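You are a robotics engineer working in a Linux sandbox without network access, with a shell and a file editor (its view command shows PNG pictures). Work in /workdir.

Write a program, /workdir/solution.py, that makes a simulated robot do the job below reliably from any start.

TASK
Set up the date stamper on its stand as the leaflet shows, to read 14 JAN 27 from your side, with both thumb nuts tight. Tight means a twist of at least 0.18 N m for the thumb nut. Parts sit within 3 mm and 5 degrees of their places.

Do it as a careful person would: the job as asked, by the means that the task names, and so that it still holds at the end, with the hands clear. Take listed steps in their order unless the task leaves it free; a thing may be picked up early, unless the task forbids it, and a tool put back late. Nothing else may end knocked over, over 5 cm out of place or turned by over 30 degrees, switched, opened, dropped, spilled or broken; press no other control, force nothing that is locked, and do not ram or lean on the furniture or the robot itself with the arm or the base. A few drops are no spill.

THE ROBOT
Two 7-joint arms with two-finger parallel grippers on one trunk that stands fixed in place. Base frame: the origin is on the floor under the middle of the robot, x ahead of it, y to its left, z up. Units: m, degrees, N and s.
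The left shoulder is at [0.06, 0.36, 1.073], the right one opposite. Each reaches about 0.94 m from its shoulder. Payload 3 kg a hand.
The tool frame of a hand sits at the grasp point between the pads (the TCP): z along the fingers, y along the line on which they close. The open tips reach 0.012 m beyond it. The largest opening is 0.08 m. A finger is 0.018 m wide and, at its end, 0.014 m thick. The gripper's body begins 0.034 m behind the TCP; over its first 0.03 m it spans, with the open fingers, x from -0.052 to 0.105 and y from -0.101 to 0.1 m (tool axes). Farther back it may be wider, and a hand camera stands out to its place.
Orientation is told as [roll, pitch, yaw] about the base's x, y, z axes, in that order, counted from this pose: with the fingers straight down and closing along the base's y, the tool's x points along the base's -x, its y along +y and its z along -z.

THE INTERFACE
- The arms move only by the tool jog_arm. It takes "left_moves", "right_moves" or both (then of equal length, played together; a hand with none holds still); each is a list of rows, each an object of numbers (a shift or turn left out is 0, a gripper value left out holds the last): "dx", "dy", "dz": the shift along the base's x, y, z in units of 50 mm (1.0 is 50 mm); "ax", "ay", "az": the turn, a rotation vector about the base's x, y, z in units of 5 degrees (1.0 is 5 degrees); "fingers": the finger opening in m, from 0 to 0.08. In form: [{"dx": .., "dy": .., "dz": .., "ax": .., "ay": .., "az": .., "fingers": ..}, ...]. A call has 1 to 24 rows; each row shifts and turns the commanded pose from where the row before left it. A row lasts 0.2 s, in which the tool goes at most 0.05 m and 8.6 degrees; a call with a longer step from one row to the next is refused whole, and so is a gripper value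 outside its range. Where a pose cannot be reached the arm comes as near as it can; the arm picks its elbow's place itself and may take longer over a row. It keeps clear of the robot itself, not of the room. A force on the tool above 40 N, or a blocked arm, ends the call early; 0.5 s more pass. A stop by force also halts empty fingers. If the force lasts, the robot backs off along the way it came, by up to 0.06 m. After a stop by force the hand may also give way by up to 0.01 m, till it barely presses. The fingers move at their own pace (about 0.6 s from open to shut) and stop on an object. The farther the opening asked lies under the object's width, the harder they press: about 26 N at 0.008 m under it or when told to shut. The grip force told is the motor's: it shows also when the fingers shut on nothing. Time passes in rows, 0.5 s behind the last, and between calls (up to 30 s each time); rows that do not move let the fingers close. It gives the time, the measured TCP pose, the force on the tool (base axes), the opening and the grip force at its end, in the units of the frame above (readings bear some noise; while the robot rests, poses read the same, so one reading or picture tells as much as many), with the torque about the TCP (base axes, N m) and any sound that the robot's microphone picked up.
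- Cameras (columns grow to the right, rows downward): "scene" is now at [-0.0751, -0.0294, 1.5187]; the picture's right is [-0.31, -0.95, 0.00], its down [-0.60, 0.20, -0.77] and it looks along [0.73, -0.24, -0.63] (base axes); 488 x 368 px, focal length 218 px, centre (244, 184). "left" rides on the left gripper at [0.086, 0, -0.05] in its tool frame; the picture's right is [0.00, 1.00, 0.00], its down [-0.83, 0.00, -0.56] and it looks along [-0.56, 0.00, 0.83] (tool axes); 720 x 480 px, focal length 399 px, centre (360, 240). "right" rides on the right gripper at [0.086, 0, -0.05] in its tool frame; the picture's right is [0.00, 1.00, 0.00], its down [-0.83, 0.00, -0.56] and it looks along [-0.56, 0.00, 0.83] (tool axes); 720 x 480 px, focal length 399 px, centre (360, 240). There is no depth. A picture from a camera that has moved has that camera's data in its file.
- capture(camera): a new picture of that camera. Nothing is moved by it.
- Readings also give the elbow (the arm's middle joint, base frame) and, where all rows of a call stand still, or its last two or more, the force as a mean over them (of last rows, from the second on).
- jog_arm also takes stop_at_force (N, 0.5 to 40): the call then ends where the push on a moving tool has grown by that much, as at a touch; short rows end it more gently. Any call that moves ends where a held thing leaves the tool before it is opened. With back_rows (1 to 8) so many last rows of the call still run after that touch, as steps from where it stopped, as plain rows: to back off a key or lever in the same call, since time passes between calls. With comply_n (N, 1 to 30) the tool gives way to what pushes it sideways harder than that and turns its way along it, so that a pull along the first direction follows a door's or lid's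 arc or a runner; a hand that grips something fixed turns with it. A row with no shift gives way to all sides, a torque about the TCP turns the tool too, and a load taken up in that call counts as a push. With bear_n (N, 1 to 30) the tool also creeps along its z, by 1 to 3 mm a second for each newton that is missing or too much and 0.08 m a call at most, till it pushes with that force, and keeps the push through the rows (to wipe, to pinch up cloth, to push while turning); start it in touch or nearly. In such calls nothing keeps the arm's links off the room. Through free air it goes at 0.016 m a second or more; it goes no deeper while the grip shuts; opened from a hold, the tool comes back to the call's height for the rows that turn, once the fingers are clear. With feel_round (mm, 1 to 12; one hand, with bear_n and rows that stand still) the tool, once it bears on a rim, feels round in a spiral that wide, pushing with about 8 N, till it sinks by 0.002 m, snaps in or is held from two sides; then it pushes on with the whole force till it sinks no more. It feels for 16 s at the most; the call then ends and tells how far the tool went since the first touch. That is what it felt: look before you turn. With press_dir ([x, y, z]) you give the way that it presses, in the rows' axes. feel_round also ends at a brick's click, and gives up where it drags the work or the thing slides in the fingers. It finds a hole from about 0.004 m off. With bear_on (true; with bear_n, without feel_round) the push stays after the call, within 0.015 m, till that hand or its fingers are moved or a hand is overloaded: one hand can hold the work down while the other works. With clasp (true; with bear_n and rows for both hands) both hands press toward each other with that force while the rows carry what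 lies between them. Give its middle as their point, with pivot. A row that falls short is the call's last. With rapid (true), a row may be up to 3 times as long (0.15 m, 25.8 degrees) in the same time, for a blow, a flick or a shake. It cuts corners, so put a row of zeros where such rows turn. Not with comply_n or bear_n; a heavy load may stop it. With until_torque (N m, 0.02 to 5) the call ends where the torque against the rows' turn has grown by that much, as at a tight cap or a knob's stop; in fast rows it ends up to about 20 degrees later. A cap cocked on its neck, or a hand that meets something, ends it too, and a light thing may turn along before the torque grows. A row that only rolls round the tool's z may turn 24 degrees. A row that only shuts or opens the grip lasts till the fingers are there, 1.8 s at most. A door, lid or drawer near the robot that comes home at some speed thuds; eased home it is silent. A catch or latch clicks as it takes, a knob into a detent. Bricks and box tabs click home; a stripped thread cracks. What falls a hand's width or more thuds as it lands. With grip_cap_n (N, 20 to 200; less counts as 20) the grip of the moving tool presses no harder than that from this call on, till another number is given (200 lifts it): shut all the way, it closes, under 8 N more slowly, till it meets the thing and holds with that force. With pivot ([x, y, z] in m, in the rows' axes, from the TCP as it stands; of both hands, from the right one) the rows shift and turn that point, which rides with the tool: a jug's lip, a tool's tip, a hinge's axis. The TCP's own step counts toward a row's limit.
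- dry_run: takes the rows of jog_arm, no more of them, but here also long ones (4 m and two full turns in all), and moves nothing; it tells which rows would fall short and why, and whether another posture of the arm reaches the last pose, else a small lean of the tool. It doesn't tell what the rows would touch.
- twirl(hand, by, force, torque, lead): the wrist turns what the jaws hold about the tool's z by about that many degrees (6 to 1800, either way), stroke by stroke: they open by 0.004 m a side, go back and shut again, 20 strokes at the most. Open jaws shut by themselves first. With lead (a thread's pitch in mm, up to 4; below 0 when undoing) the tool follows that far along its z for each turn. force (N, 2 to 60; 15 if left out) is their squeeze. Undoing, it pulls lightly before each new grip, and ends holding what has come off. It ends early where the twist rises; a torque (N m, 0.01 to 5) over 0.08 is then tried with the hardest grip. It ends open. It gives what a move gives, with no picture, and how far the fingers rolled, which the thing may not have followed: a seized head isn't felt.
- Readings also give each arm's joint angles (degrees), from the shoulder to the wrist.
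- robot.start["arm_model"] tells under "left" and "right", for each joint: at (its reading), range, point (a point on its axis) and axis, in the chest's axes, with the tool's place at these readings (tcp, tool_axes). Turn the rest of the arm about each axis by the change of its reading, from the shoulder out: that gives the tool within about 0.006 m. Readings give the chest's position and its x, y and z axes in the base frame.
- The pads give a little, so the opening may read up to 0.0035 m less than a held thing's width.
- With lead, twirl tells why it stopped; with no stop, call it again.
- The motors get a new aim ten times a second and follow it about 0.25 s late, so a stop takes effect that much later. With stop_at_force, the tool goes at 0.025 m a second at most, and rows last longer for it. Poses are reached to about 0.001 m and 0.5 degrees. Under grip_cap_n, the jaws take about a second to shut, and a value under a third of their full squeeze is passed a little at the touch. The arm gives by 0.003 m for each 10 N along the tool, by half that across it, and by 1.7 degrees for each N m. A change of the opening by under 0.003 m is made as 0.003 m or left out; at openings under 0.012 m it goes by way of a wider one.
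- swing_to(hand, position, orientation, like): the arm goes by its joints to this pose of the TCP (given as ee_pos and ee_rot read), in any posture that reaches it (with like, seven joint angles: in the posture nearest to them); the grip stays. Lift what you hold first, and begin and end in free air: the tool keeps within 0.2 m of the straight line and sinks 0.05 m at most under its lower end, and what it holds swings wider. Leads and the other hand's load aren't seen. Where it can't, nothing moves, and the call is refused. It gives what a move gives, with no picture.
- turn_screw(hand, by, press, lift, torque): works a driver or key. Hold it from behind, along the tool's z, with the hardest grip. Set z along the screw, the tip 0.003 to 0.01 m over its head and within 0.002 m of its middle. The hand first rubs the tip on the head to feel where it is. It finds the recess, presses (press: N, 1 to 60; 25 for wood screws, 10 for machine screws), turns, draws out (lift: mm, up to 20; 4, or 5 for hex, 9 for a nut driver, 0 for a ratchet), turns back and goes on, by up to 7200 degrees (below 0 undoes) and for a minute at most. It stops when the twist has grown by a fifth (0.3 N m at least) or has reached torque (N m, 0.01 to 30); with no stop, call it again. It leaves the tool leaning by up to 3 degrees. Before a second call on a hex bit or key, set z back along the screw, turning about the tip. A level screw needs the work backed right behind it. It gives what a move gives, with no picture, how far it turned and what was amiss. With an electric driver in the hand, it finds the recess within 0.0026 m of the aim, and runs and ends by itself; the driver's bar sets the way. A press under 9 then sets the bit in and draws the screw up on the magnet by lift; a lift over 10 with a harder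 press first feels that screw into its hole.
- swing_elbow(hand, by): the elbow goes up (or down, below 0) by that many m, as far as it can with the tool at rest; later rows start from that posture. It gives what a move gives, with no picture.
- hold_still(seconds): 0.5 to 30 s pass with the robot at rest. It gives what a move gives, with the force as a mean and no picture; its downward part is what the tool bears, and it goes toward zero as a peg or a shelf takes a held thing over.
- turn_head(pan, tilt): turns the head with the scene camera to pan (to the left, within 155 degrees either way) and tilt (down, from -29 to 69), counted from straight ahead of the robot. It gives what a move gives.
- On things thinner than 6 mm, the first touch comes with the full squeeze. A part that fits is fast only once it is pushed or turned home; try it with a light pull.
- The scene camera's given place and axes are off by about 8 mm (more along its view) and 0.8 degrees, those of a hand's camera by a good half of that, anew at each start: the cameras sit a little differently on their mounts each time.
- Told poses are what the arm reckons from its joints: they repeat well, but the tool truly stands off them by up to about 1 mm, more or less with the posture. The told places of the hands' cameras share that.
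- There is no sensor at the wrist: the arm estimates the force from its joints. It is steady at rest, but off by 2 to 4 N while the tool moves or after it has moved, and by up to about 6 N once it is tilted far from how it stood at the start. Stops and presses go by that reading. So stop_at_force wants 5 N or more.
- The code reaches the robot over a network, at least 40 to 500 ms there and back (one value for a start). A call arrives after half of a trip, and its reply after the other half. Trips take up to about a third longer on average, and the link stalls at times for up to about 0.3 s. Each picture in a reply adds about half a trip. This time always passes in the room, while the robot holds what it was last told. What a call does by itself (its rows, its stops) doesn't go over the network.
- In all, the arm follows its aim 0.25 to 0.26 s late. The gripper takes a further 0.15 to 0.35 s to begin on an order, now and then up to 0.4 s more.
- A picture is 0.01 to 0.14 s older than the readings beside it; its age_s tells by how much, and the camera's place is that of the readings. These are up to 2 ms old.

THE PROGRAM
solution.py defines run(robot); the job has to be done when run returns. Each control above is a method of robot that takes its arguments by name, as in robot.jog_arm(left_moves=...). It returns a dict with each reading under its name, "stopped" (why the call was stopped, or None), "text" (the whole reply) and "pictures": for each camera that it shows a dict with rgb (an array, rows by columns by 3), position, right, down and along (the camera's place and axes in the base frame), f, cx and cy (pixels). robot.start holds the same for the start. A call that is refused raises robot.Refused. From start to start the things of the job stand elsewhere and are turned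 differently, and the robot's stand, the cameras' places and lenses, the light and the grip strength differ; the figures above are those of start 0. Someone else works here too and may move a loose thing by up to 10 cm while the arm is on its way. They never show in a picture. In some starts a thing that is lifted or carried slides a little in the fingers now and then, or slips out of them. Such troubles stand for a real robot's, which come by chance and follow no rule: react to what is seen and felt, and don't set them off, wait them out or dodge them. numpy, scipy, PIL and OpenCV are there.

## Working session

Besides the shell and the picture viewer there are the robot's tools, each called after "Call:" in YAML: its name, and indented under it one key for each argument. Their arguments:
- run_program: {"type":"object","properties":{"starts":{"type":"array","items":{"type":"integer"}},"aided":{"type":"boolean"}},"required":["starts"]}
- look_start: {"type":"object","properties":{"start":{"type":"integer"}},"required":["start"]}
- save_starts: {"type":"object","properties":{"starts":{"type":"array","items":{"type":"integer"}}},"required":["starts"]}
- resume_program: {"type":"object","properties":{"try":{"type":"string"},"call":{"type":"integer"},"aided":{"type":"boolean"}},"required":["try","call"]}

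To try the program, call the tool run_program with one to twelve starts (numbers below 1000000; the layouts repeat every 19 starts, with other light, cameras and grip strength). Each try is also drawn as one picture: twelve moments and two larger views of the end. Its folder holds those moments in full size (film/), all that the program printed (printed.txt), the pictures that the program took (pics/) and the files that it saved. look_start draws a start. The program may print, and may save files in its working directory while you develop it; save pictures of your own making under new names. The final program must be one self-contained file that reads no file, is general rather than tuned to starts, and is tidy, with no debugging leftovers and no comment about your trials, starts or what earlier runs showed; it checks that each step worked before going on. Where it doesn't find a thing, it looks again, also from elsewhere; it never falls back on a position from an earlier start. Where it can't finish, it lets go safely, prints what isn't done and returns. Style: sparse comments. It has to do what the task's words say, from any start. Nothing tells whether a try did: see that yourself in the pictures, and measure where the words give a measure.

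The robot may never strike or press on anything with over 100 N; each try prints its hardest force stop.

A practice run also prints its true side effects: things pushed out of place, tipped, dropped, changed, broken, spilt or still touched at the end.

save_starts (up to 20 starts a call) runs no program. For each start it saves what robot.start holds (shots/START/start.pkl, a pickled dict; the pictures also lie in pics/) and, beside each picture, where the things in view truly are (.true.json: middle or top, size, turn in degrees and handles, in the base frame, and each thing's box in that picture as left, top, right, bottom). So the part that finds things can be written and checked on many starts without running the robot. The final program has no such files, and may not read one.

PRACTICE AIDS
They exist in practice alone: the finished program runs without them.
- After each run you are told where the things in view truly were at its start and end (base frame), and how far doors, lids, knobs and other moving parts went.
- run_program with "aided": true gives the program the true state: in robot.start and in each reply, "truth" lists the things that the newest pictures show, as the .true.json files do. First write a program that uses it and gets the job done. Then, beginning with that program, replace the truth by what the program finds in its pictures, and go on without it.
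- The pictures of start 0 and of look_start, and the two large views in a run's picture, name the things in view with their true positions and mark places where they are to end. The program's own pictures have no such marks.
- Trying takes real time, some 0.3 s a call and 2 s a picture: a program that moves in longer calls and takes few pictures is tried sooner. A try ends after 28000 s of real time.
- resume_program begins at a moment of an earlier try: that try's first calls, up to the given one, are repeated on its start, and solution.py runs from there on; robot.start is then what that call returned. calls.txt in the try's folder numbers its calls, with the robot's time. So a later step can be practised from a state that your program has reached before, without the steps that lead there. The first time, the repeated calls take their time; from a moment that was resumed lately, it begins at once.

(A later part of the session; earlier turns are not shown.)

```bash
cd /workdir/work; cat src/a_geom.py src/b_parts.py src/f_plan.py
```

```text
"""Assembles the date stamper on its stand so that it reads 14 JAN 27 from the robot's side."""
import collections
import contextlib
import copy
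import functools
import itertools

import cv2
import numpy as np
from scipy import ndimage
from scipy.spatial.transform import Rotation

MM = 0.001
UP = np.array([0.0, 0.0, 1.0])


# ---------------------------------------------------------------- poses

def turn(roll=0.0, pitch=0.0, yaw=0.0):
    a, b, c = np.radians([roll, pitch, yaw])
    ca, sa, cb, sb, cc, sc = np.cos(a), np.sin(a), np.cos(b), np.sin(b), np.cos(c), np.sin(c)
    return np.array([[cc * cb, cc * sb * sa - sc * ca, cc * sb * ca + sc * sa],
                     [sc * cb, sc * sb * sa + cc * ca, sc * sb * ca - cc * sa],
                     [-sb, cb * sa, cb * ca]])


def pose(p=(0, 0, 0), roll=0.0, pitch=0.0, yaw=0.0):
    T = np.eye(4)
    T[:3, :3], T[:3, 3] = turn(roll, pitch, yaw), p
    return T


def inverse(T):
    out = np.eye(4)
    out[:3, :3], out[:3, 3] = T[:3, :3].T, -T[:3, :3].T @ T[:3, 3]
    return out


def apply(T, points):
    return np.asarray(points) @ T[:3, :3].T + T[:3, 3]


def shifted(T, by):
    out = T.copy()
    out[:3, 3] += by
    return out


def nudged(T, x, about=(0, 0, 0)):
    """T shifted by x[:3] mm and turned by x[3:] degrees about its own point `about`."""
    out = np.eye(4)
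    out[:3, :3] = turn(*x[3:6]) @ T[:3, :3]
    out[:3, 3] = apply(T, about) + np.asarray(x[:3]) * MM - out[:3, :3] @ about
    return out


def wrap(angle, period=360.0):
    return (angle + period / 2) % period - period / 2


def heading(v):
    return np.degrees(np.arctan2(v[1], v[0]))


def tilt_of(T):
    return np.degrees(np.arccos(np.clip(T[2, 2], -1, 1)))


def angle_between(A, B):
    return np.degrees(np.arccos(np.clip((np.trace(A[:3, :3].T @ B[:3, :3]) - 1) / 2, -1, 1)))


def unit(v):
    return v / np.maximum(np.linalg.norm(v, axis=-1, keepdims=True), 1e-12)


# ---------------------------------------------------------------- shapes

def spread(a, b, step, ends=False):
    n = max(2, int(round(np.linalg.norm(np.subtract(b, a)) / step + 0.123)))
    s = np.linspace(0, 1, n + 1) if ends else (np.arange(n) + 0.5) / n
    return np.asarray(a) + np.multiply.outer(s, np.subtract(b, a))


class Shape:
    """Boxes (x0, x1, y0, y1, z0, z1), turned solids (x, y, [(r, z), ...]) and marks on them, given in mm."""

    def __init__(self, boxes=(), lathes=(), rings=(), lines=(), step=2.0, plain=()):
        self.boxes = np.array([*boxes, *plain], float).reshape(-1, 3, 2) * MM
        self.cones = np.array([(x, y, *a, *b) for x, y, outline in lathes
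                               for a, b in zip(outline, outline[1:])], float).reshape(-1, 6) * MM
        step *= MM
        edges = [self._box_edges(box, step) for box in self.boxes[:len(boxes)]]
        for a, b in np.array(lines, float).reshape(-1, 2, 3) * MM:
            points = spread(a, b, step)
            edges.append(np.c_[points, np.tile(unit(b - a), (len(points), 1))])
        for x, y, z, r in np.array(rings, float).reshape(-1, 4) * MM:
            a = spread(0, 2 * np.pi, min(0.35, step / r))
            c, s = np.cos(a), np.sin(a)
            edges.append(np.c_[x + r * c, y + r * s, z + 0 * a, -s, c, 0 * a])
        self.edges = np.vstack(edges + [np.zeros((0, 6))])
        self.flanks = np.array([(x, y, *rz, (r0 - r1) / (z1 - z0)) for x, y, r0, z0, r1, z1 in self.cones
                                for rz in spread((r0, z0), (r1, z1), step)]).reshape(-1, 5)
        self.planes = np.array([self._box_planes(b) for b in self.boxes] + [self._cone_planes(c) for c in self.cones])
        self.skin = self.surface(5 * MM)
        self.middle = (self.skin.min(0) + self.skin.max(0)) / 2
        self.radius = np.linalg.norm(self.skin - self.middle, axis=1).max()

    def _box_edges(self, box, step):
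        found = []
        for axis, i, j in itertools.product(range(3), (0, 1), (0, 1)):
            u, v = (axis + 1) % 3, (axis + 2) % 3
            ends = np.zeros((2, 3))
            ends[:, axis], ends[:, u], ends[:, v] = box[axis], box[u, i], box[v, j]
            points = spread(*ends, step)
            filled = 0
            for du, dv in itertools.product((-0.2 * MM, 0.2 * MM), repeat=2):
                q = (points + du * np.eye(3)[u] + dv * np.eye(3)[v])[:, None]
                filled = filled + ((q > self.boxes[..., 0]) & (q < self.boxes[..., 1])).all(2).any(1)
            points = points[filled % 2 == 1]
            found.append(np.c_[points, np.tile(np.eye(3)[axis], (len(points), 1))])
        return np.vstack(found)

    @staticmethod
    def _box_planes(box):
        planes = np.r_[np.c_[-np.eye(3), box[:, 0]], np.c_[np.eye(3), -box[:, 1]]]
        return np.r_[planes, planes]

    @staticmethod
    def _cone_planes(cone):
        x, y, r0, z0, r1, z1 = cone
        a = np.arange(10) * np.pi / 5
        slope = 0.94 * (r0 - r1) / (z1 - z0)
        sides = np.c_[np.cos(a), np.sin(a), slope + 0 * a, -np.cos(a) * x - np.sin(a) * y - 0.94 * r0 - slope * z0]
        return np.r_[sides, [[0, 0, -1, z0], [0, 0, 1, -z1]]]

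    def surface(self, step):
        points = []
        for box in self.boxes:
            grid = np.stack(np.meshgrid(*[spread(a, b, step, ends=True) for a, b in box]), -1).reshape(-1, 3)
            points.append(grid[np.isclose(grid[..., None], box).any((1, 2))])
        for x, y, r0, z0, r1, z1 in self.cones:
            corners = (0, z0), (r0, z0), (r1, z1), (0, z1)
            for r, z in np.vstack([spread(a, b, step, ends=True) for a, b in zip(corners, corners[1:])]):
                a = spread(0, 2 * np.pi, step / max(r, step))
                points.append(np.c_[x + r * np.cos(a), y + r * np.sin(a), z + 0 * a])
        return np.vstack(points)

    def cloud(self):
        return self.surface(1.4 * MM)

    def outline(self, eye):
        """Points and directions of all edges, with the turned solids' contours as seen from eye."""
        x, y, r, z, slope = self.flanks.T
        cosine = (r + slope * (z - eye[2])) / np.maximum(np.hypot(eye[0] - x, eye[1] - y), 1e-6)
        parts = [self.edges]
        for side in (-1, 1):
            a = np.arctan2(eye[1] - y, eye[0] - x) + side * np.arccos(np.clip(cosine, -1, 1))
            points = np.c_[x + r * np.cos(a), y + r * np.sin(a), z]
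            along = unit(np.cross(np.c_[np.cos(a), np.sin(a), slope], points - eye))
            parts.append(np.c_[points, along][abs(cosine) < 1])
        return np.vstack(parts)

    def hides(self, points, eye):
        """Which of the points this shape hides from eye, both in its own frame."""
        at_point = np.einsum('spk,nk->nsp', self.planes[..., :3], points, optimize=True) + self.planes[..., 3] + 0.06 * MM
        at_eye = self.planes[..., :3] @ eye + self.planes[..., 3] + 0.06 * MM
        cross = at_point / (at_point - at_eye + 1e-15)
        enter = np.where(at_point > 0, np.where(at_eye > 0, 2.0, cross), 0.0).max(2)
        leave = np.where(at_eye > 0, cross, 1.0).min(2)
        return (enter < leave).any(1)

    def distance(self, points):
        """Rough distance of points, given in the shape's frame, from it."""
        return (np.einsum('spk,nk->nsp', self.planes[..., :3], points, optimize=True) + self.planes[..., 3]).max(2).min(1)



# ---------------------------------------------------------------- the things (sizes in mm, origin under the middle)

# Hue in degrees, saturation and brightness beside the table's, each as (from, to).
COLOURS = dict(red=((-14, 10), (0.15, 1), (0.1, 9)), orange=((13, 30), (0.22, 1), (0.1, 9)),
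               blue=((-160, -120), (0.11, 1), (0.1, 9)), green=((85, 170), (0.08, 1), (0.08, 9)),
               brass=((37, 58), (0.17, 1), (0.06, 9)), wood=((22, 40), (0.08, 0.27), (0.2, 9)),
               black=((-999, 999), (-1, 0.1), (-1, 0.42)), dark=((-999, 999), (-1, 0.1), (-1, 0.62)),
               grey=((-999, 999), (-1, 0.08), (0.4, 9)))

LETTERING = """
...+##+...+####+.. ......+++..+++++..++++.+#+.. ..+###++.+#######+
..+####...#####+.. .....+###..#####+.+###+###.. .#######++#######+
.+#####..+#####+.. .....+###.+#####+.+###+###.. +#######++#######+
.+#####..+#####+.. .....+###.+#####+.+###+###.. +###+####....+###+
..+####..######+.. .....+###.+#####+.+#######.. +###+####....####.
...+###.+######+.. .....+###.+######.+#######.. +###+###+...+###+.
...+###.+##+###+.. .....+###.+##+###.+#######.. .++++###+...+###+.
...+###++##+###+.. .....+###.+##+###.+#######.. ....+###+...####..
...+###+###+###+.. .+##++###+###+###++#######.. ...+###+...+###+..
...+###+###+###+.. .+##++###+###+###++#######.. ..+###+....+###...
...+###+###+####.. .+##++###+###+###++#######.. ..####.....####...
...+############+. .+##++###+#######++#######.. .+###+....+###+...
...+############+. .+#######+#######++##+####.. .####+++..+###+...
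...+###+++++###+.. .+######++###++##++##++###.. +#######+.+###+...
...+###.....###+.. ..+#####.+###.+##++##++###.. +########.####....
...+##+.....+#++.. ...++++...+++..+++++++.+++.. +#######+.+##+....
...+###++######+.. ...######++#####++#####+.... ..+###+....+###+..
..+####+#######+.. ..+######+######++######+... .+######..+######.
.+#####+#######+.. ..+######+######++#######... .#######++#######+
.+#####+###++++... ..+###++++###++..+###+###... +###+###++###+###+
..+####+####+++... ..+###+...###+...+##++###... +###.+###+##+.+#+.
...+###+#######+.. ..+###++++###+...+###+###... +###.+###+###.....
...+###+#######+.. ..+######+#####+++######+... .++++###++######+.
...+###+###+####.. ..+######+######++######+... ....+###++#######.
...+###++++++###.. ..+####+++######++###+###... ...+###+.+#######+
...+###++++++###+. ..+###+...###++..+###+###+.. ...###+..+##++###+
...+###+###++###+. ..+###....###+...+###+###+.. ..+###...+##+.###+
...+###+###++###.. ..+###....###+...+###+###+.. .+###+...+##+.###+
...+###+########.. ..+###....####++++###+###+.. .####+++++###+###+
...+###+#######+.. ..+###+...######++#######... +#######++#######.
...+###++######+.. ...###....######++######+... +#######+.+#####+.
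...++++..++#++.... ...+#+....++#+++++++++++.... .+++++++...+++++..
"""


class Kind:
    """A sort of thing: its shape, where it bears its colour, and how it can rest (roll, pitch, period of its yaw)."""

    def __init__(self, shape, colour, rests=((0, 0, 180),), painted=None, word=None, contrast=1.0):
        self.shape, self.colour, self.contrast, self.ink = shape, colour, contrast, None
        self.long = shape.radius > 0.05
        self.rests = [(self.lying(roll, pitch), period) for roll, pitch, period in rests]
        painted = painted or shape
        skin = painted.skin[np.linspace(0, len(painted.skin) - 1, 60).astype(int)]
        self.paint = skin + 1.5 * MM * unit(painted.middle - skin)
        if word is not None:
            ink = np.array([['.+#'.index(c) for c in row] for row in LETTERING.split()[word % 3::3]], float)
            self.ink = np.roll(np.split(ink, 2), word // 3, 0)
            _, rows, columns = self.ink.shape
            row, column = np.indices((rows, columns)).reshape(2, -1) + 0.5
            self.letters = np.c_[column - columns / 2, rows / 2 - row, 31 + 0 * row] * MM

    def lying(self, roll, pitch):
        T = pose(roll=roll, pitch=pitch)
        return shifted(T, -UP * apply(T, self.shape.skin)[:, 2].min())

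    def leanings(self):
        """The ways in which it may have come to lie against something."""
        return [self.lying(roll, pitch) for pitch in np.arange(-4, 5) * (7 if self.long else 20)
                for roll in np.linspace(0, 180, round(9 * np.cos(np.radians(pitch))) + 1)]


def both_ends(boxes):
    return [*boxes, *[(-b[1], -b[0], *b[2:]) for b in boxes]]


def border(x0, x1, y0, y1):
    corners = [(x0, y0, 0), (x1, y0, 0), (x1, y1, 0), (x0, y1, 0)]
    return list(zip(corners, corners[1:] + corners[:1]))


def type_block(half, colour, word):
    shape = Shape([(-half, half, -10.35, 10.35, 18.3, 31), (2 - half, half - 2, -7.87, 7.87, 2.3, 18.3)], step=1.5,
                  plain=[(2.7 - half, half - 2.7, -7.2, 7.2, 0, 2.3)])
    return Kind(shape, colour, [(0, 0, 180), (81, 0, 360), (0, 83, 360), (180, 0, 180)],
                Shape(plain=[(1 - half, half - 1, -9, 9, 8, 27)]), word)


STUDS = (-60, 60)
KNOB = (0, 0, [(10.7, 5.6), (7.9, 12), (7.9, 21.8), (15.2, 32.8), (15.9, 46), (14.5, 50.4), (8, 53.7)])

STAND = Kind(Shape([(-94.4, 94.4, -39.65, 39.65, 4.5, 21.1)] + both_ends(
    [(52.5, 81.8, -25.9, 25.9, 21.1, 29), (52.5, 81.8, 21.85, 25.9, 29, 35), (52.5, 81.8, -25.9, -21.85, 29, 35),
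     (76.7, 81.8, -21.85, 21.85, 29, 35)]), plain=[(-85, 85, -30, 30, 0, 4.5)], step=3), 'dark', contrast=0.75)
FRAME = Kind(Shape([(-75, 75, 8.35, 20, 0, 14), (-75, 75, -20, -8.35, 0, 14)] + both_ends(
    [(13.9, 20.1, -8.35, 8.35, 0, 14), (38.9, 75, -8.35, 8.35, 0, 14)]), [(x, 0, [(2.9, 14), (2.9, 44)]) for x in STUDS]),
    'grey', [(0, 0, 180), (90, 0, 360), (120, 0, 360)], Shape(plain=[(-75, 75, 12, 20, 6, 14), (-75, 75, -20, -12, 6, 14)]))
HANDLE = Kind(Shape([(-75, 75, -14, 14, 0, 5.6)], [KNOB], [(x, 0, 5.6, 3.35) for x in STUDS]),
              'wood', [(0, 0, 180), (87, 0, 360)], Shape(lathes=[KNOB]))
NUT = Kind(Shape([], [(0, 0, [(13, 4.3), (13, 12.4)]), (0, 0, [(6, 0), (6, 4.3)])],
                 [(0, 0, 12.4, 12.8), (0, 0, 4.3, 12.8), (0, 0, 12.4, 3.5), (0, 0, 0, 3.5)], step=1.5),
           'brass', [(0, 0, 1), (180, 0, 1), (90, 0, 360)])
DAY, MONTH, YEAR = type_block(10.82, 'red', 0), type_block(15.35, 'blue', 1), type_block(10.82, 'black', 2)
SPARES = [type_block(10.82, 'orange', 3), type_block(15.35, 'green', 4), type_block(10.82, 'grey', 5)]
BOARD = Kind(Shape([(-85, 85, -57.5, 57.5, 0, 8)], step=5), 'wood')
LEAFLET = Kind(Shape(plain=[(-210, 210, 0, 300, -8, 0)], step=6, lines=[
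    *border(-210, 210, 0, 300), *border(-201, 201, 8, 94), *border(19, 181, 11.5, 80), *border(35, 165, 28, 63)]),
    'dark', [(60.65, 0, 360)], Shape(plain=[(20, 180, 14, 24, 0, 0), (20, 180, 68, 78, 0, 0)]))
PAD = Shape(plain=[(-9, 9, -1, 14, -6, 11.5), (-12, 12, 9, 30, -36, -4), (-14, 14, 20, 45, -60, -22)])


# ---------------------------------------------------------------- planning grasps

FINGER = Shape(plain=[(-9.5, 9.5, 0, 15, -6, 12), (-10, 10, 3, 21, -14, -6), (-11, 11, 6, 29, -34, -14)]).surface(6 * MM)
PALM = Shape(plain=[(-24, 24, -103, 103, -46, -34), (-33, 33, -103, 103, -80, -46), (-54, -33, -16, 16, -82, -42),
                    (66, 111, -21, 21, -77, -38)]).surface(7 * MM)
PALM = PALM[(PALM[:, 2] > -0.076) & ((abs(PALM[:, 1]) < 0.102) | (PALM[:, 2] > -0.05))]
BALL = unit(np.array([p for p in itertools.product((-1, 0, 1), repeat=3) if p[2] < 0], float))
ANGLES, STEPS = np.arange(0, 360, 5), np.arange(-6, 7)
LEAST_GAP = 5 * MM


class Arm:
    """What an arm can reach, and how far its hand stays from things."""

    def __init__(self, side):
        self.side, self.sign = side, 1 if side == 'left' else -1
        self.shoulder = np.array([0.06, 0.36 * self.sign, 1.073])
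        self.shunned = []

    def wrist(self, tools):
        z = tools[..., :3, 2]
        behind = tools[..., :3, 3] - 0.207 * z
        inward = self.shoulder - behind
        return behind + 0.088 * unit(inward - (inward * z).sum(-1, keepdims=True) * z)

    def twist(self, tools):
        """About how far the last joint stands from the middle of its range."""
        inward = self.wrist(tools) - tools[..., :3, 3]
        return wrap(heading([(inward * tools[..., :3, k]).sum(-1) for k in (0, 1)]) + 45 * self.sign)

    def angles(self, tool):
        """The tool's lean from straight down as a rotation vector, and its yaw within the range of the last joint."""
        lean = unit(np.cross(-UP, tool[:3, 2])) * (180 - tilt_of(tool))
        rough = heading(tool[:3, 3] - self.shoulder) - 45 * self.sign + self.twist(tool)
        yaw = heading(Rotation.from_rotvec(-lean, degrees=True).apply(tool[:3, 1])) - 90
        return np.r_[lean, rough + wrap(yaw - rough)]

    def strain(self, tools):
        """0 where a pose is easily reached, growing toward the arm's limits and endless beyond."""
        stretch, off = np.linalg.norm(self.wrist(tools) - self.shoulder, axis=-1), abs(self.twist(tools))
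        strain = np.maximum(stretch - 0.695, 0) / 0.006 + np.maximum(off - 135, 0) / 8
        strain[(stretch > 0.717) | (off > 157)] = np.inf
        for T, cost in self.shunned:
            strain[(abs(tools[:, :3, :3] - T[:3, :3]).max((1, 2)) < 0.13) & (abs(tools[:, :3, 3] - T[:3, 3]).max(1) < 0.03)] += cost
        return strain

    def gaps(self, tools, opening, reliefs, load=np.zeros((0, 3))):
        """For each relief and pose of the tool, by how much the hand and its load pass over."""
        finger = FINGER + (0, opening / 2, 0)
        points = np.r_[PALM, finger, finger * (1, -1, 1), load].astype(np.float32)
        gaps = []
        for some in np.array_split(tools.astype(np.float32), len(tools) // 300 + 1):
            placed = points @ some[:, :3, :3].transpose(0, 2, 1) + some[:, None, :3, 3]
            placed = np.concatenate([placed, self.wrist(some)[:, None] + 0.07 * BALL], 1, dtype=np.float32)
            cells = Relief.cells(placed)
            gaps.append([(placed[..., 2] - relief.z[cells]).min(-1) for relief in reliefs])
        return np.concatenate(gaps, 1)

    def path(self, start, end, step=0.045, turn_step=8.0):
        """Poses from start (left out) to end, turning the way that the wrist allows."""
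        a, b = [np.r_[T[:3, 3], self.angles(T)] for T in (start, end)]
        count = max(np.linalg.norm((b - a)[:3]) / step, 1.15 * np.linalg.norm((b - a)[3:]) / turn_step, 1)
        poses = []
        for x in np.linspace(a, b, int(np.ceil(count)) + 1)[1:]:
            T = pose(x[:3], yaw=x[6]) @ TOOL_DOWN
            T[:3, :3] = Rotation.from_rotvec(x[3:6], degrees=True).as_matrix() @ T[:3, :3]
            poses.append(T)
        return poses

    def free_arc(self, point, opening, relief):
        """The upright tool at that point, turned so that it can roll far clockwise, and by how many degrees."""
        tools = np.array([pose(point, yaw=-yaw) @ TOOL_DOWN for yaw in ANGLES])
        free = np.isfinite(self.strain(tools)) & (abs(self.twist(tools)) < 145) & (self.gaps(tools, opening, [relief])[0] > 4.5 * MM)
        runs = [np.argmin(np.roll(free, -k)) for k in range(len(free))]
        arc = min(5 * (max(runs) - 1), 180)
        return tools[(np.argmax(runs) + (max(runs) - 1 - arc // 5) // 2) % len(tools)], arc


class Grasps:
    """Poses of the tool in a thing's frame: all round each axis on which the fingers may close.

    An axis is (the pads' middle in mm, roll, yaw, width in mm, cost of assembling with it held from straight above)."""

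    def __init__(self, setback, axes):
        rows = [(pose(np.multiply(middle, MM), roll=roll, yaw=yaw) @ TOOL_DOWN @ pose(yaw=flip) @ pose(pitch=angle)
                 @ pose((0, 0, -setback * MM)), width * MM, np.inf if angle else cost)
                for middle, roll, yaw, width, cost in axes for flip in (0, 180) for angle in ANGLES]
        self.poses, self.widths, self.final = map(np.array, zip(*rows))

    def costs(self, arm, places, reliefs, front):
        """The cost of each grasp on the thing at each of the places."""
        tools = np.array(places)[:, None] @ self.poses
        costs = np.full(tools.shape[:2], np.inf)
        usable = (tools[..., 2, 2] < -0.4) & (abs(tools[..., 2, 1]) < 0.55)
        if usable.any():
            costs[usable] = arm.strain(tools[usable]) + np.degrees(np.arccos(np.clip(-tools[usable][:, 2, 2], -1, 1))) / 15
        # What slips out near the table's edge, or out of fingers that point to it, may fall to the floor.
        costs += np.clip(5 - (tools[..., 0, 3] + 0.12 * tools[..., 0, 2] - front) / 0.03, 0, 10)
        for width in np.unique(self.widths):
            chosen = np.isfinite(costs) & (self.widths == width)
            if chosen.any():
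                tight, wide = arm.gaps(tools[chosen], width + 2 * LEAST_GAP, reliefs)
                costs[chosen] += np.where(tight > 1.2 * MM, 2 * (wide < 0) + np.clip(1 - tight / 0.005, 0, 1), np.inf)
        return costs

    def turned(self, steps):
        """For each grasp, the one that lies so many steps farther round its axis."""
        return np.roll(np.arange(len(self.poses)).reshape(-1, len(ANGLES)), -steps, 1).ravel()


def block_grasps(length):
    return Grasps(7.4, [((0, 0, 24.6), 0, 0, 20.7, 0), ((0, 0, 24.6), 0, 90, length, np.inf),
                        ((0, 0, 18), 0, 0, 20.7, np.inf), ((0, 0, 15.5), 90, 0, 31, np.inf)])


GRASPS = {
    FRAME: Grasps(8, [((x, 0, z), 0, 0, 40, abs(x) / 8 + z - 7) for x in (0, -15, 15, -30, 30) for z in (7, 10, 12.5)]),
    DAY: block_grasps(21.6), MONTH: block_grasps(30.7), YEAR: block_grasps(21.6),
    HANDLE: Grasps(5, [((0, 0, 40), 0, yaw, 31.6, abs(yaw - 90) / 45) for yaw in range(0, 180, 10)]),
    NUT: Grasps(9.1, [((0, 0, 8.4), 0, yaw, 26, 0) for yaw in range(0, 180, 15)] + [((0, 0, 6.2), 90, 0, 12.4, np.inf)])}


Move = collections.namedtuple('Move', 'cost arm grasp width place tool final')


def resting_places(scene, name, arms, rests, relief):
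    shape, places = KINDS[name].shape, []
    spots = scene.free_spots(name, scene.bodies[name].middle, [arm.shoulder for arm in arms])
    for spot, (rest, period), half in itertools.product(spots, rests, (0, 180)):
        if period == 360 or not half:
            rest = rest @ pose(yaw=half)
            rest = shifted(rest, (*-apply(rest, shape.middle)[:2], 0))
            places += [pose((*spot, scene.table), yaw=yaw) @ rest for yaw in range(0, 360, 30)]
    skins = [apply(T, shape.skin) for T in places]
    return [T for T, skin in zip(places, skins) if relief.gap(skin) > -MM and skin[:, 0].min() > scene.front]


def plan_move(scene, name, goals, main, helper, direct=True):
    """The next move that brings a part to one of its goals, by way of other places on the table where it must."""
    body = scene.bodies[name]
    grasps = GRASPS[body.kind]
    reliefs = scene.relief(2 * MM, name), scene.relief(8 * MM, name, cautious=True)
    costs = functools.partial(grasps.costs, reliefs=reliefs, front=scene.front)
    here = {arm: costs(arm, [body.T])[0] for arm in (main, helper)}
    there = costs(main, goals) + grasps.final
    total = here[main] + there
    if direct and np.isfinite(total).any():
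        k, g = np.unravel_index(total.argmin(), total.shape)
        return Move(total.min(), main, grasps.poses[g], grasps.widths[g], goals[k], goals[k] @ grasps.poses[g], True)
    turned = np.array([grasps.turned(steps) for steps in STEPS])
    for rests in body.kind.rests[:1], body.kind.rests:
        moves = []
        for arm in main, helper:
            places = resting_places(scene, name, {main, arm}, rests, reliefs[1]) if np.isfinite(here[arm]).any() else []
            if not places:
                continue
            taking = costs(main, places)
            # A thing that is let go off its rest settles by itself: onto its side from far, onto its foot from near.
            limits = [6 if 45 < tilt_of(T) < 135 and body.kind.ink is not None else 2 for T in places]
            settling = np.where(abs(STEPS[:, None]) <= limits, 2 * abs(STEPS[:, None]), np.inf)
            onward = there.min(0)
            for giver in main, main, arm:
                leaving = taking if giver is main else costs(giver, places) + 3
                via = leaving[:, turned].swapaxes(0, 1) + (settling + (taking + onward).min(1) + 10)[..., None]
                onward = np.minimum(onward, via.min((0, 1)))
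            total = via + here[arm]
            steps, k, g = np.unravel_index(total.argmin(), total.shape)
            tool = places[k] @ grasps.poses[turned[steps, g]]
            moves.append(Move(total.min(), arm, grasps.poses[g], grasps.widths[g], places[k], tool, False))
        if any(np.isfinite(move.cost) for move in moves):
            return min(moves, key=lambda move: move.cost)
    return None
```

```bash
cd /workdir/work; cat src/g_hand.py; sed -n 1,250p src/h_job.py
```

```text
# ---------------------------------------------------------------- moving and looking

STILL = {'dx': 0.0}


class Surprise(Exception):
    """Things are not as they were believed to be."""


class Hand(Arm):
    """An arm at work. `tool` is its measured pose, `aim` the commanded one."""

    def __init__(self, robot, side):
        super().__init__(side)
        self.robot = robot
        self.mount, self.white, self.calibrated = CAMERA_MOUNT.copy(), np.ones(3, np.float32), False
        self.home = pose((0.45, 0.45 * self.sign, 1.06)) @ TOOL_DOWN
        self.note(robot.start)
        self.aim = self.tool

    def note(self, reply):
        self.tool = pose(reply[self.side + '_ee_pos'], *reply[self.side + '_ee_rot']) @ TOOL_DOWN
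        self.opening = reply[self.side + '_grip_width']
        self.torque = reply[self.side + '_wrist_torque'][2]
        self.stopped = reply.get('stopped')
        self.reply, self.force = reply, np.array(reply[self.side + '_force'])  #dbg

    def rows(self, poses):
        steps = [np.r_[(b - a)[:3, 3] / 0.05, Rotation.from_matrix(b[:3, :3] @ a[:3, :3].T).as_rotvec(degrees=True) / 5]
                 for a, b in zip([self.aim, *poses], poses)]
        return [dict(zip(('dx', 'dy', 'dz', 'ax', 'ay', 'az'), map(float, step))) for step in steps]

    def jog(self, rows, **options):
        """Plays the rows, and tells whether they ran to their end."""
        for k in range(0, len(rows), 24):
            self.note(self.robot.jog_arm(**{self.side + '_moves': rows[k:k + 24]}, **options))
            if self.stopped:
                if 'as much as was asked' not in self.stopped: log('  STOPPED:', self.stopped, self.tool[:3, 3] / MM, self.force)  #dbg
                self.aim = self.tool
                return False
        for row in rows:
            self.aim = shifted(self.aim, [0.05 * row.get(key, 0) for key in ('dx', 'dy', 'dz')])
            spin = Rotation.from_rotvec([5 * row.get(key, 0) for key in ('ax', 'ay', 'az')], degrees=True)
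            self.aim[:3, :3] = spin.as_matrix() @ self.aim[:3, :3]
        return True

    def play(self, rows):
        if not self.jog(rows):
            raise Surprise(f'the arm was stopped ({self.stopped})')

    def move(self, target, opening=None, step=0.045):
        """Goes through free air and comes to rest."""
        for _ in range(2):
            rows = self.rows(self.path(self.aim, target, step)) + [STILL] * 2
            if opening is not None:
                rows[0]['fingers'] = float(opening)
            self.play(rows)
            miss = (self.tool - target)[:3, 3]
            if np.linalg.norm(miss) < 1.5 * MM and angle_between(target, self.tool) < 1:
                self.aim = shifted(target, 0.3 * miss)
                return
            log('  short by', miss / MM, angle_between(target, self.tool), self.reply[self.side + '_joint angles'], self.reply['text'][-200:] if np.linalg.norm(miss) > 4 * MM else '')  #dbg
            self.aim = self.tool
        if np.linalg.norm(miss) > 3 * MM or angle_between(target, self.tool) > 2:
            self.shunned.append((target, np.inf))
            raise Surprise('the arm fell short')

    def feel(self, target, step=2.2 * MM):
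        """Goes on slowly, and stops where it is held up twice running; tells how far it stayed short."""
        for _ in range(2):
            if self.jog(self.rows(self.path(self.aim, target, step)) + [STILL] * 2, stop_at_force=7):
                break
            if np.linalg.norm((target - self.tool)[:3, 3]) < 5 * MM:
                break
        return np.linalg.norm((target - self.tool)[:3, 3])

    def grip(self, opening):
        """Takes any push off the tool, then moves the fingers."""
        relax = self.rows(self.path(self.aim, self.tool)) if np.linalg.norm((self.aim - self.tool)[:3, 3]) > MM else []
        self.jog(relax + [{'fingers': float(opening)}, STILL, STILL])

    def torques(self, angle, steps, pace):
        """Rolls in steps, and reads the twist after each."""
        read = []
        for _ in range(steps):
            self.play(roll(angle / steps, pace))
            read.append(self.torque)
        return read

    def reaches(self, poses):
        way = [T for a, b in zip([self.aim, *poses], poses) for T in self.path(a, b, 0.25, 50)]
        text = self.robot.dry_run(**{self.side + '_moves': self.rows(way)[:24]})['text']
        if 'fall short' in text: log('  dry run', text[:300])  #dbg
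        return 'fall short' not in text

    def look(self):
        picture = self.robot.capture(camera=self.side)['pictures'][self.side]
        keep(picture, self)  #dbg
        return View(picture, self.tool, self.opening, self.mount, self.white)


def sink(depth):
    return [{'dz': -float(depth) / 0.05}, STILL]


def roll(angle, step=22.5):
    """Rows that turn the upright tool clockwise."""
    count = int(np.ceil(abs(angle) / step))
    return [{'az': -float(angle) / count / 5}] * count


# ---------------------------------------------------------------- the job

# Places of the tool (x, y, z, pitch, yaw) from which the table is looked over.
SURVEY = [(0.6, -0.58, 0.96, 12, 0), (0.6, -0.33, 0.96, 12, 0), (0.6, -0.08, 0.96, 12, 0), (0.7, -0.2, 0.96, 0, 80),
          (0.74, -0.08, 0.98, 0, 0), (0.74, -0.33, 0.98, 0, 0), (0.74, -0.58, 0.98, 0, 0), (0.7, -0.38, 0.96, 0, -80)]
SECOND_SURVEY = [(0.66, -0.68, 0.94, 0, 0), (0.66, -0.46, 0.94, 0, 0), (0.66, -0.24, 0.94, 0, 0), (0.66, 0.0, 0.94, 0, 0),
                 (0.68, -0.05, 0.96, 0, 100), (0.72, -0.25, 0.96, 0, 180), (0.72, -0.5, 0.96, 0, 180), (0.68, -0.55, 0.96, 0, -70)]
LEFT_SURVEY = [(0.58, 0.12, 0.97, 6, -60), (0.6, 0.04, 0.96, 12, 0), (0.64, 0.0, 0.96, 0, -40), (0.6, -0.06, 0.96, 0, -80),
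               (0.56, -0.1, 0.96, 6, -10)]
NUT_GRIP, NUT_OPENING, PITCH = 17.5 * MM, 38 * MM, 1.0 * MM
TIGHT = 0.18
ROUNDS = 14


class Job:
    def __init__(self, robot):
        self.scene = Scene()
        self.right, self.left = Hand(robot, 'right'), Hand(robot, 'left')
        self.hand, self.held, self.load = self.right, None, None
        self.tight = set()

    # ------------------------------------------------------------ seeing

    def views_from(self, places):
        views = []
        for x, y, z, pitch, yaw in places:
            self.travel(pose((x, y, z), pitch=pitch, yaw=yaw) @ TOOL_DOWN, None if self.held else 0.08)
            views.append(self.hand.look())
            views[-1].held = [(KINDS[self.held].shape, self.load)] if self.held else []
        return views

    def seat_camera(self, views):
        pads = pad_edges(views)
        seat = seat_camera(pads)
        self.hand.mount[:], self.hand.white[:] = nudged(CAMERA_MOUNT, seat), table_colour(views, self.scene.table)
        self.hand.calibrated = True
        log(self.hand.side, 'camera', seat, self.hand.white)  #dbg
        return pads, seat

    def first_stock(self, views):
        """Calibrates the right camera on its fingers and on the larger things, and finds everything."""
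        scene = self.scene
        pads, seat = self.seat_camera(views)
        sweep = Sweep(views, *WORKPLACE)
        for name in 'stand', 'board', 'frame', 'handle':
            scene.search(name, sweep, plainly=True)
        self.hand.mount[:] = calibrate(scene, views, pads, seat)
        scene.bodies.clear()
        sweep.cache.clear()
        scene.find_front(sweep)
        scene.take_stock(views)
        self.hand.mount[:] = calibrate(scene, views, pads, seat)

    def look_round(self):
        """Brings the picture of the table up to date, with the hands empty."""
        self.withdraw()
        if self.hand is self.left and self.held:
            self.set_down()
        self.use(self.right)
        views = self.views_from(SURVEY)
        if self.right.calibrated:
            self.scene.take_stock(views, self.held)
        else:
            self.first_stock(views)
        if self.missing(SURE):
            self.scene.take_stock(views + self.views_from(SECOND_SURVEY), self.held)
        if self.held:
            self.set_down()
        dump(self.scene)  #dbg
        if self.missing():
            raise Surprise('not found: ' + ', '.join(self.missing()))

    def missing(self, least=0.0):
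        seen = [name for name, body in self.scene.bodies.items() if body.score >= least]
        return [name for name in ('stand', 'leaflet', *SEATS) if name not in seen and name != self.held]

    def look(self):
        """A picture, from which the pose of the held part in the fingers is corrected."""
        view = self.hand.look()
        if self.held:
            body, others = Body(KINDS[self.held], view.tool @ self.load), self.scene.solids(self.held)
            seen = fitted(body, [view], others, (0.02, 0.3, 0.5, 0.2, 0.3, 0.3), 1.0, view.tool)
            slid = fitted(body, [view], others, (0.02, 0.3, 4, 0.2, 3, 0.3), 4.0, view.tool)
            log('    held', seen.score, (inverse(view.tool) @ seen.T - self.load)[:3, 3] / MM, angle_between(seen.T, body.T), slid.score, (inverse(view.tool) @ slid.T - self.load)[:3, 3] / MM, angle_between(slid.T, body.T))  #dbg
            seen = slid if slid.score > seen.score + 0.1 else seen
            if seen.score < LIKELY:
                raise Surprise(f'the {self.held} has slipped in the fingers')
            self.load = inverse(view.tool) @ seen.T
            view.held = [(body.kind.shape, self.load)]
        return view

    def sight(self, name, slack=3.0, askew=False):
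        """Corrects a thing's pose from close by, and makes sure that it has stayed about where it was."""
        before = self.scene.bodies[name]
        if not self.scene.confirm(name, [self.look()], slack, askew=askew):
            self.scene.doubted.append(before.middle)
            raise Surprise(f'the {name} is not where it was')
        now = self.scene.bodies[name]
        if np.linalg.norm(now.middle - before.middle) > 8 * MM or name not in NUTS and angle_between(now.T, before.T) > 15:
            raise Surprise(f'the {name} has moved')

    # ------------------------------------------------------------ moving

    def load_points(self):
        return apply(self.load, KINDS[self.held].shape.skin) if self.held else np.zeros((0, 3))

    def travel(self, target, opening=None):
        """Goes up, across and down, no higher than the things on the way ask."""
        hand = self.hand
        relief = self.scene.relief(8 * MM, cautious=True)
        if np.linalg.norm((target - hand.aim)[:2, 3]) > 20 * MM:
            relief.z = np.maximum(relief.z, self.scene.table + (28 if self.held else 48) * MM)
        way = np.array([hand.aim, *hand.path(hand.aim, target, 6 * MM, 3)])
        gaps = hand.gaps(way, max(hand.opening, opening or 0), [relief], self.load_points())[0]
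        if gaps.min() > 8 * MM:
            return hand.move(target, opening)
        cruise = (way[:, 2, 3] - gaps).max() + 12 * MM
        if cruise > hand.aim[2, 3]:
            hand.move(shifted(hand.aim, UP * (cruise - hand.aim[2, 3])), step=0.03)
        hand.move(shifted(target, UP * max(0, cruise - target[2, 3])), opening)
        if cruise > target[2, 3]:
            hand.move(target, step=0.02)

    def still_holding(self):
        if self.held:
            self.hand.jog([STILL] * 6)
            self.held = self.held if self.hand.opening > 4 * MM else None
        return self.held is not None

    def withdraw(self):
        """Lets go of what is not carried, and rises clear of the table."""
        hand = self.hand
        if not self.still_holding() and 4 * MM < hand.opening < 0.07:
            hand.grip(hand.opening + LEAST_GAP)
        hand.move(shifted(hand.tool, UP * max(0.88 - hand.tool[2, 3], 0)), step=0.02)

    def use(self, hand):
        """Parks the other arm, and has this one's camera ready."""
        if hand is not self.hand:
            self.travel(self.hand.home)
            self.hand = hand
        if hand is self.left and not hand.calibrated:
            self.seat_camera(self.views_from(LEFT_SURVEY))

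    def above(self, tool, name):
        """The tool raised till its fingers are well over the thing."""
        top = apply(self.scene.bodies[name].T, KINDS[name].shape.skin)[:, 2].max()
        return shifted(tool, UP * max(top + 28 * MM - tool[2, 3], 20 * MM))

    # ------------------------------------------------------------ handling

    def pick(self, name, move):
        hand, scene = self.hand, self.scene

        def tool():
            return scene.bodies[name].T @ move.grasp

        relief = scene.relief(4 * MM, name)
        opening = next((w for w in move.width + np.array([26, 20, 14]) * MM
                        if hand.gaps(tool()[None], w, [relief])[0, 0] > MM), move.width + 2 * LEAST_GAP)
        hand.shunned.append((tool(), 4))
        self.travel(self.above(tool(), name), opening)
        self.sight(name, askew=tilt_of(scene.bodies[name].T) > 3)
        hand.move(self.above(tool(), name))
        if hand.feel(tool(), 4 * MM) > 2 * MM:
            raise Surprise(f'the hand met something on its way down to the {name}')
        self.sight(name)
        hand.move(tool())
        hand.grip(0)
        log('  grip', hand.opening / MM, hand.reply[hand.side + '_finger_force'], hand.force)  #dbg
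        body = fitted(scene.bodies[name], [hand.look()], scene.solids(name), slack=2)
        log('  in hand', body.score, (move.grasp @ inverse(hand.tool) @ body.T)[:3, 3] / MM, angle_between(body.T @ move.grasp, hand.tool))  #dbg
        if abs(hand.opening - move.width) > 4.5 * MM or body.score < LIKELY:
            raise Surprise(f'the fingers missed the {name}')
        del scene.bodies[name], hand.shunned[-1]
        self.held, self.load, grasp = name, inverse(hand.tool) @ body.T, hand.aim
        try:
            hand.move(shifted(grasp, 15 * MM * UP), step=8 * MM)
            self.look()
        except Surprise:
            if self.still_holding():
                hand.feel(grasp)
            self.held, scene.bodies[name] = None, body
            raise

    def let_go(self, name, place):
        """Opens and rises, and sees whether the part has come to rest at that place."""
        hand = self.hand
        hand.grip(hand.opening + 2 * LEAST_GAP)
        self.held, self.scene.bodies[name] = None, Body(KINDS[name], place)
        hand.move(self.above(hand.aim, name), step=12 * MM)
        self.sight(name, askew=True)

    def put_down(self, tool, place, leeway=14 * MM):
        hand, shape = self.hand, KINDS[self.held].shape
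        self.travel(shifted(tool, (leeway + 4 * MM) * UP))
        lowest = apply(tool, np.r_[self.load_points(), FINGER * (1, 0, 1)])[:, 2].min()
        if hand.feel(shifted(tool, (self.scene.table - lowest - 3 * MM) * UP)) > leeway:
            raise Surprise(f'something is in the way of the {self.held}')
        log('  down', (hand.tool - tool)[:3, 3] / MM, hand.force)  #dbg
        self.let_go(self.held, shifted(place, (apply(hand.tool @ self.load, shape.middle) - apply(place, shape.middle)) * (1, 1, 0)))

    def set_down(self):
        """Puts the held part on a free spot of the table, tilted as it is."""
        hand, scene, load = self.hand, self.scene, self.load_points()
        tools = []
        for spot in scene.free_spots(self.held, hand.tool[:3, 3], [hand.shoulder]):
            for yaw in range(0, 360, 15):
                points = apply(pose(yaw=yaw) @ hand.aim, load)
                tools.append(shifted(pose(yaw=yaw) @ hand.aim, np.r_[spot - points[:, :2].mean(0), scene.table - points[:, 2].min()]))
        tools = np.reshape(tools, (-1, 4, 4))
        gaps = hand.gaps(tools, hand.opening + 2 * LEAST_GAP, [scene.relief(m * MM, cautious=True) for m in (3, 12, 25)], load)
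        costs = np.where(gaps[0] > -3 * MM, hand.strain(tools) + (gaps < -3 * MM).sum(0) + abs(hand.twist(tools)) / 200, np.inf)
        if not np.isfinite(costs).any():
            raise Surprise(f'there is no room to put the {self.held} down')
        self.put_down(tools[costs.argmin()], tools[costs.argmin()] @ self.load, leeway=0.07)

    def insert(self, goal):
        """Brings the held part home, trying a little aside where it catches."""
        hand, scene, name = self.hand, self.scene, self.held
        base, entry = SEATS[name].base, SEATS[name].entry * MM
        depth, arc = 0, 0
        if name in NUTS:
            depth = THREAD_START
            start, arc = hand.free_arc(goal[:3, 3] + (depth + NUT_GRIP) * UP, NUT_OPENING, scene.relief(8 * MM, cautious=True))
            goal = pose(goal[:3, 3], yaw=heading((start @ self.load)[:, 0]))
        seat = inverse(scene.bodies[base].T) @ goal

        def tool(height, aside=(0, 0)):
            return shifted(scene.bodies[base].T @ seat, (*np.multiply(aside, MM), height)) @ inverse(self.load)

        self.travel(tool(entry + 15 * MM))
        self.sight(base)
        for aside in (0, 0), (0, 0), (0.7, 0), (-0.7, 0), (0, 0.7), (0, -0.7):
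            hand.move(tool(entry + 3 * MM, aside), step=8 * MM)
            self.sight(base, slack=1.5)
            hand.move(tool(entry + 1.5 * MM, aside), step=8 * MM)
            hand.feel(tool(depth - 3.5 * MM, aside))
            log('  sunk', (hand.tool - tool(depth))[:3, 3] / MM, hand.force)  #dbg
            home = hand.tool[2, 3] - tool(depth)[2, 3] < 2 * MM
            if name in NUTS:
                self.start_thread(home, arc)
            if home or name in NUTS:
                break
        else:
            raise Surprise(f'the {name} does not go home')
        self.let_go(name, shifted(scene.bodies[base].T @ seat, (depth - PITCH * arc / 360) * UP))
        if not scene.sits(name):
```

```bash
cd /workdir/work; sed -n 251,460p src/h_job.py
```

```text
            raise Surprise(f'the {name} does not sit right')

    def start_thread(self, centred, arc):
        """A nut that has touched its stud is never lifted again: the stamper might come with it."""
        hand, self.held = self.hand, None
        if not centred:
            hand.jog([STILL] * 3, bear_n=10, feel_round=4)
            log('  felt round', hand.reply['text'][:600], (hand.tool - hand.aim)[:3, 3] / MM)  #dbg
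            hand.aim = hand.tool
        hand.grip(0)
        hand.play(sink(3 * MM) + roll(arc, 12) + [STILL])

    def plan(self, name, goals, direct=True):
        """The next move for a part, of those that the robot confirms to be in reach."""
        for _ in range(8):
            move = plan_move(self.scene, name, goals, self.right, self.left, direct)
            if move is None:
                return None
            self.use(move.arm)
            tool = self.scene.bodies[name].T @ move.grasp
            over, beyond = shifted(tool, 0.06 * UP), shifted(move.tool, 0.04 * UP)
            if not move.arm.reaches([over, tool]):
                move.arm.shunned.append((tool, np.inf))
            elif not move.arm.reaches([over, beyond, move.tool]):
                move.arm.shunned.append((move.tool, np.inf))
            else:
                return move
        return None

    def carry(self, name, move):
        log(name.upper(), move.cost, move.arm.side, 'lean', 180 - tilt_of(self.scene.bodies[name].T @ move.grasp), 180 - tilt_of(move.tool), 'seat' if move.final else move.place[:3, 3])  #dbg
        self.pick(name, move)
        if move.final:
            self.insert(move.place)
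        else:
            self.put_down(move.tool, move.place)

    def move_aside(self, name, goals):
        move = self.plan(name, goals, direct=False)
        if move:
            self.carry(name, move)

    def uncover(self):
        """Takes the handle off a block that does not sit, and the blocks too off a frame that does not."""
        scene = self.scene
        if not all(map(scene.sits, BLOCKS)) and not any(map(scene.lies_on_frame, NUTS)):
            for name in ['handle'] if scene.sits('frame') else ['handle', *BLOCKS]:
                if scene.lies_on_frame(name):
                    self.move_aside(name, scene.goals(name))

    def prepare(self):
        """Moves those parts to a roomier place that the growing stamper would hem in."""
        for name in SEATS:
            future = copy.copy(self.scene)
            future.bodies = dict(self.scene.bodies)
            for earlier in itertools.takewhile(lambda part: part != name, SEATS):
                if not future.sits(earlier):
                    future.bodies[earlier] = Body(KINDS[earlier], future.goals(earlier)[0])
            if not self.scene.sits(name) and plan_move(future, name, future.goals(name), self.right, self.left) is None:
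                self.move_aside(name, future.goals(name))

    def fit(self, name):
        for _ in range(6):
            if self.scene.sits(name):
                return
            move = self.plan(name, self.scene.goals(name))
            if move is None:
                raise Surprise(f'there is no way to take the {name} to its place')
            self.carry(name, move)
        raise Surprise(f'the {name} is not in its place')

    # ------------------------------------------------------------ the nuts

    def straddle(self, name, descent=0.0):
        """Sets the open fingers round a nut on its stud; tells how far they can roll from there."""
        hand, scene = self.hand, self.scene
        point = scene.bodies[name].T[:3, 3] + NUT_GRIP * UP
        start, arc = hand.free_arc(point - descent * UP, NUT_OPENING, scene.relief(8 * MM, name, cautious=True))
        if arc < 30:
            raise Surprise(f'there is no room to turn the {name}')
        start = shifted(start, descent * UP)
        if np.linalg.norm((start - hand.aim)[:3, 3]) > 5 * MM or angle_between(start, hand.aim) > 5:
            self.travel(shifted(start, 22 * MM * UP), NUT_OPENING)
            self.sight('frame')
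        if hand.feel(pose(scene.bodies[name].T[:3, 3] - point + NUT_GRIP * UP) @ start) > 2 * MM:
            raise Surprise(f'the hand met something on its way down to the {name}')
        return arc

    def gauge(self, name, arc):
        """Finds a nut on its stud from both ends of a roll; tells its height over its seat."""
        hand, scene = self.hand, self.scene
        views = [hand.look()]
        hand.play(roll(min(arc, 90)) + [STILL] * 2)
        views.append(hand.look())
        hand.play(roll(-min(arc, 90)))
        nut = max((fitted(Body(NUT, shifted(scene.bodies[name].T, z * MM * UP)), views, scene.solids(name),
                          (1.5, 1.5, 2, 0.02, 0.02, 0.02), 1.5) for z in (0, 2, -2, 4)), key=lambda body: body.score)
        if nut.score < LIKELY or not scene.confirm('frame', views, 1.5):
            raise Surprise(f'the {name} is not on its stud')
        scene.bodies[name] = nut
        log('  gauge', nut.score, nut.T[:3, 3] / MM, 'over seat', (nut.T - scene.goals(name)[0])[2, 3] / MM, 'arc', arc)  #dbg
        return (nut.T - scene.goals(name)[0])[2, 3]

    def run_down(self, name):
        """Turns a nut down till it all but meets the plate; any farther would tip the handle while the other is off."""
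        hand, scene = self.hand, self.scene
        arc = self.straddle(name)
        for _ in range(6):
            descent = min(self.gauge(name, arc) - 0.5 * MM, 4.5 * MM)
            if descent < 0.4 * MM:
                return
            arc = self.straddle(name, descent)
            strokes = int(np.ceil(descent / PITCH * 360 / arc))
            for _ in range(strokes):
                angle = descent / PITCH * 360 / strokes
                hand.play([{'fingers': 0.0}] + sink(3 * MM + descent / strokes) + roll(angle) + [STILL] + sink(-3 * MM)
                          + [{'fingers': NUT_OPENING}] + roll(-angle))
            scene.bodies[name].T = shifted(scene.bodies[name].T, -descent * UP)
        raise Surprise(f'the {name} does not run down')

    def stroke(self, name, angle, steps):
        """One turn of a nut at full grip, bearing down so that the frame stays in its cradles.

        Tells whether the pads slipped, which lets the hand sink, and the greatest twist that was read."""
        hand = self.hand
        hand.play([{'fingers': 0.0}] + sink(6 * MM))
        if abs(hand.opening - 26 * MM) > 4.5 * MM:
            raise Surprise(f'the fingers missed the {name}')
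        height = hand.tool[2, 3]
        loaded = hand.torques(angle, steps, 4)
        sunk = height - hand.tool[2, 3]
        hand.play(sink(-6 * MM) + [{'fingers': NUT_OPENING}])
        idle = np.mean(hand.torques(-angle, max(1, steps // 3), 15))
        log('  stroke', np.array(loaded) - idle, 'sunk', sunk / MM, hand.reply[hand.side + '_finger_force'])  #dbg
        return sunk > 1.8 * MM, max(loaded) - idle

    def tighten(self, name):
        self.tight.discard(name)
        self.gauge(name, self.straddle(name))
        angle, slipped = min(self.straddle(name), 45), False
        for _ in range(24):
            measuring = slipped
            slipped, twist = self.stroke(name, angle, 12 if measuring else 1)
            if measuring and slipped and twist >= TIGHT:
                self.tight.add(name)
                return
        raise Surprise(f'the {name} does not get tight')

    # ------------------------------------------------------------ the whole

    def inspect(self, names):
        scene = self.scene
        x, y, _ = scene.bodies['stand'].middle
        views = self.views_from([(x - 0.04, y + side * 0.04, scene.table + 0.17, 0, side * 35) for side in (-1, 1)])
        for name in 'stand', 'frame', *names:
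            if not scene.confirm(name, views, askew=name in SEATS) or name in SEATS and not scene.sits(name):
                raise Surprise(f'the {name} has left its place')

    def assemble(self):
        self.uncover()
        self.prepare()
        for name in SEATS:
            if name == 'handle' and not self.scene.sits(name):
                self.inspect(BLOCKS)
            self.fit(name)
            if name in NUTS:
                self.use(self.right)
                self.run_down(name)
        for name in NUTS[1], NUTS[0], NUTS[1]:
            self.tighten(name)
        self.inspect(['handle', *NUTS])

    def leave(self):
        """Puts down what is still held, and parks the arm."""
        for step in self.withdraw, lambda: self.held and self.set_down(), self.withdraw, lambda: self.travel(self.hand.home):
            with contextlib.suppress(Surprise):
                step()

    def work(self):
        self.left.move(self.left.home)
        for _ in range(ROUNDS):
            try:
                self.look_round()
                return self.assemble()
            except (Surprise, self.hand.robot.Refused) as surprise:
                print('Looking again:', surprise)
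                log('SURPRISE', surprise)  #dbg
                if _ >= MAX_ROUNDS: break  #dbg


def run(robot):
    job = Job(robot)
    before(job)  #dbg
    job.work()
    job.leave()
    undone = [f'the {name} is not seated' for name in SEATS if not job.scene.sits(name)]
    undone += [f'the {name} is not tight' for name in NUTS if name not in job.tight]
    print('Not done: ' + '; '.join(undone) if undone else 'The stamper is set up, and both nuts are tight.')
```

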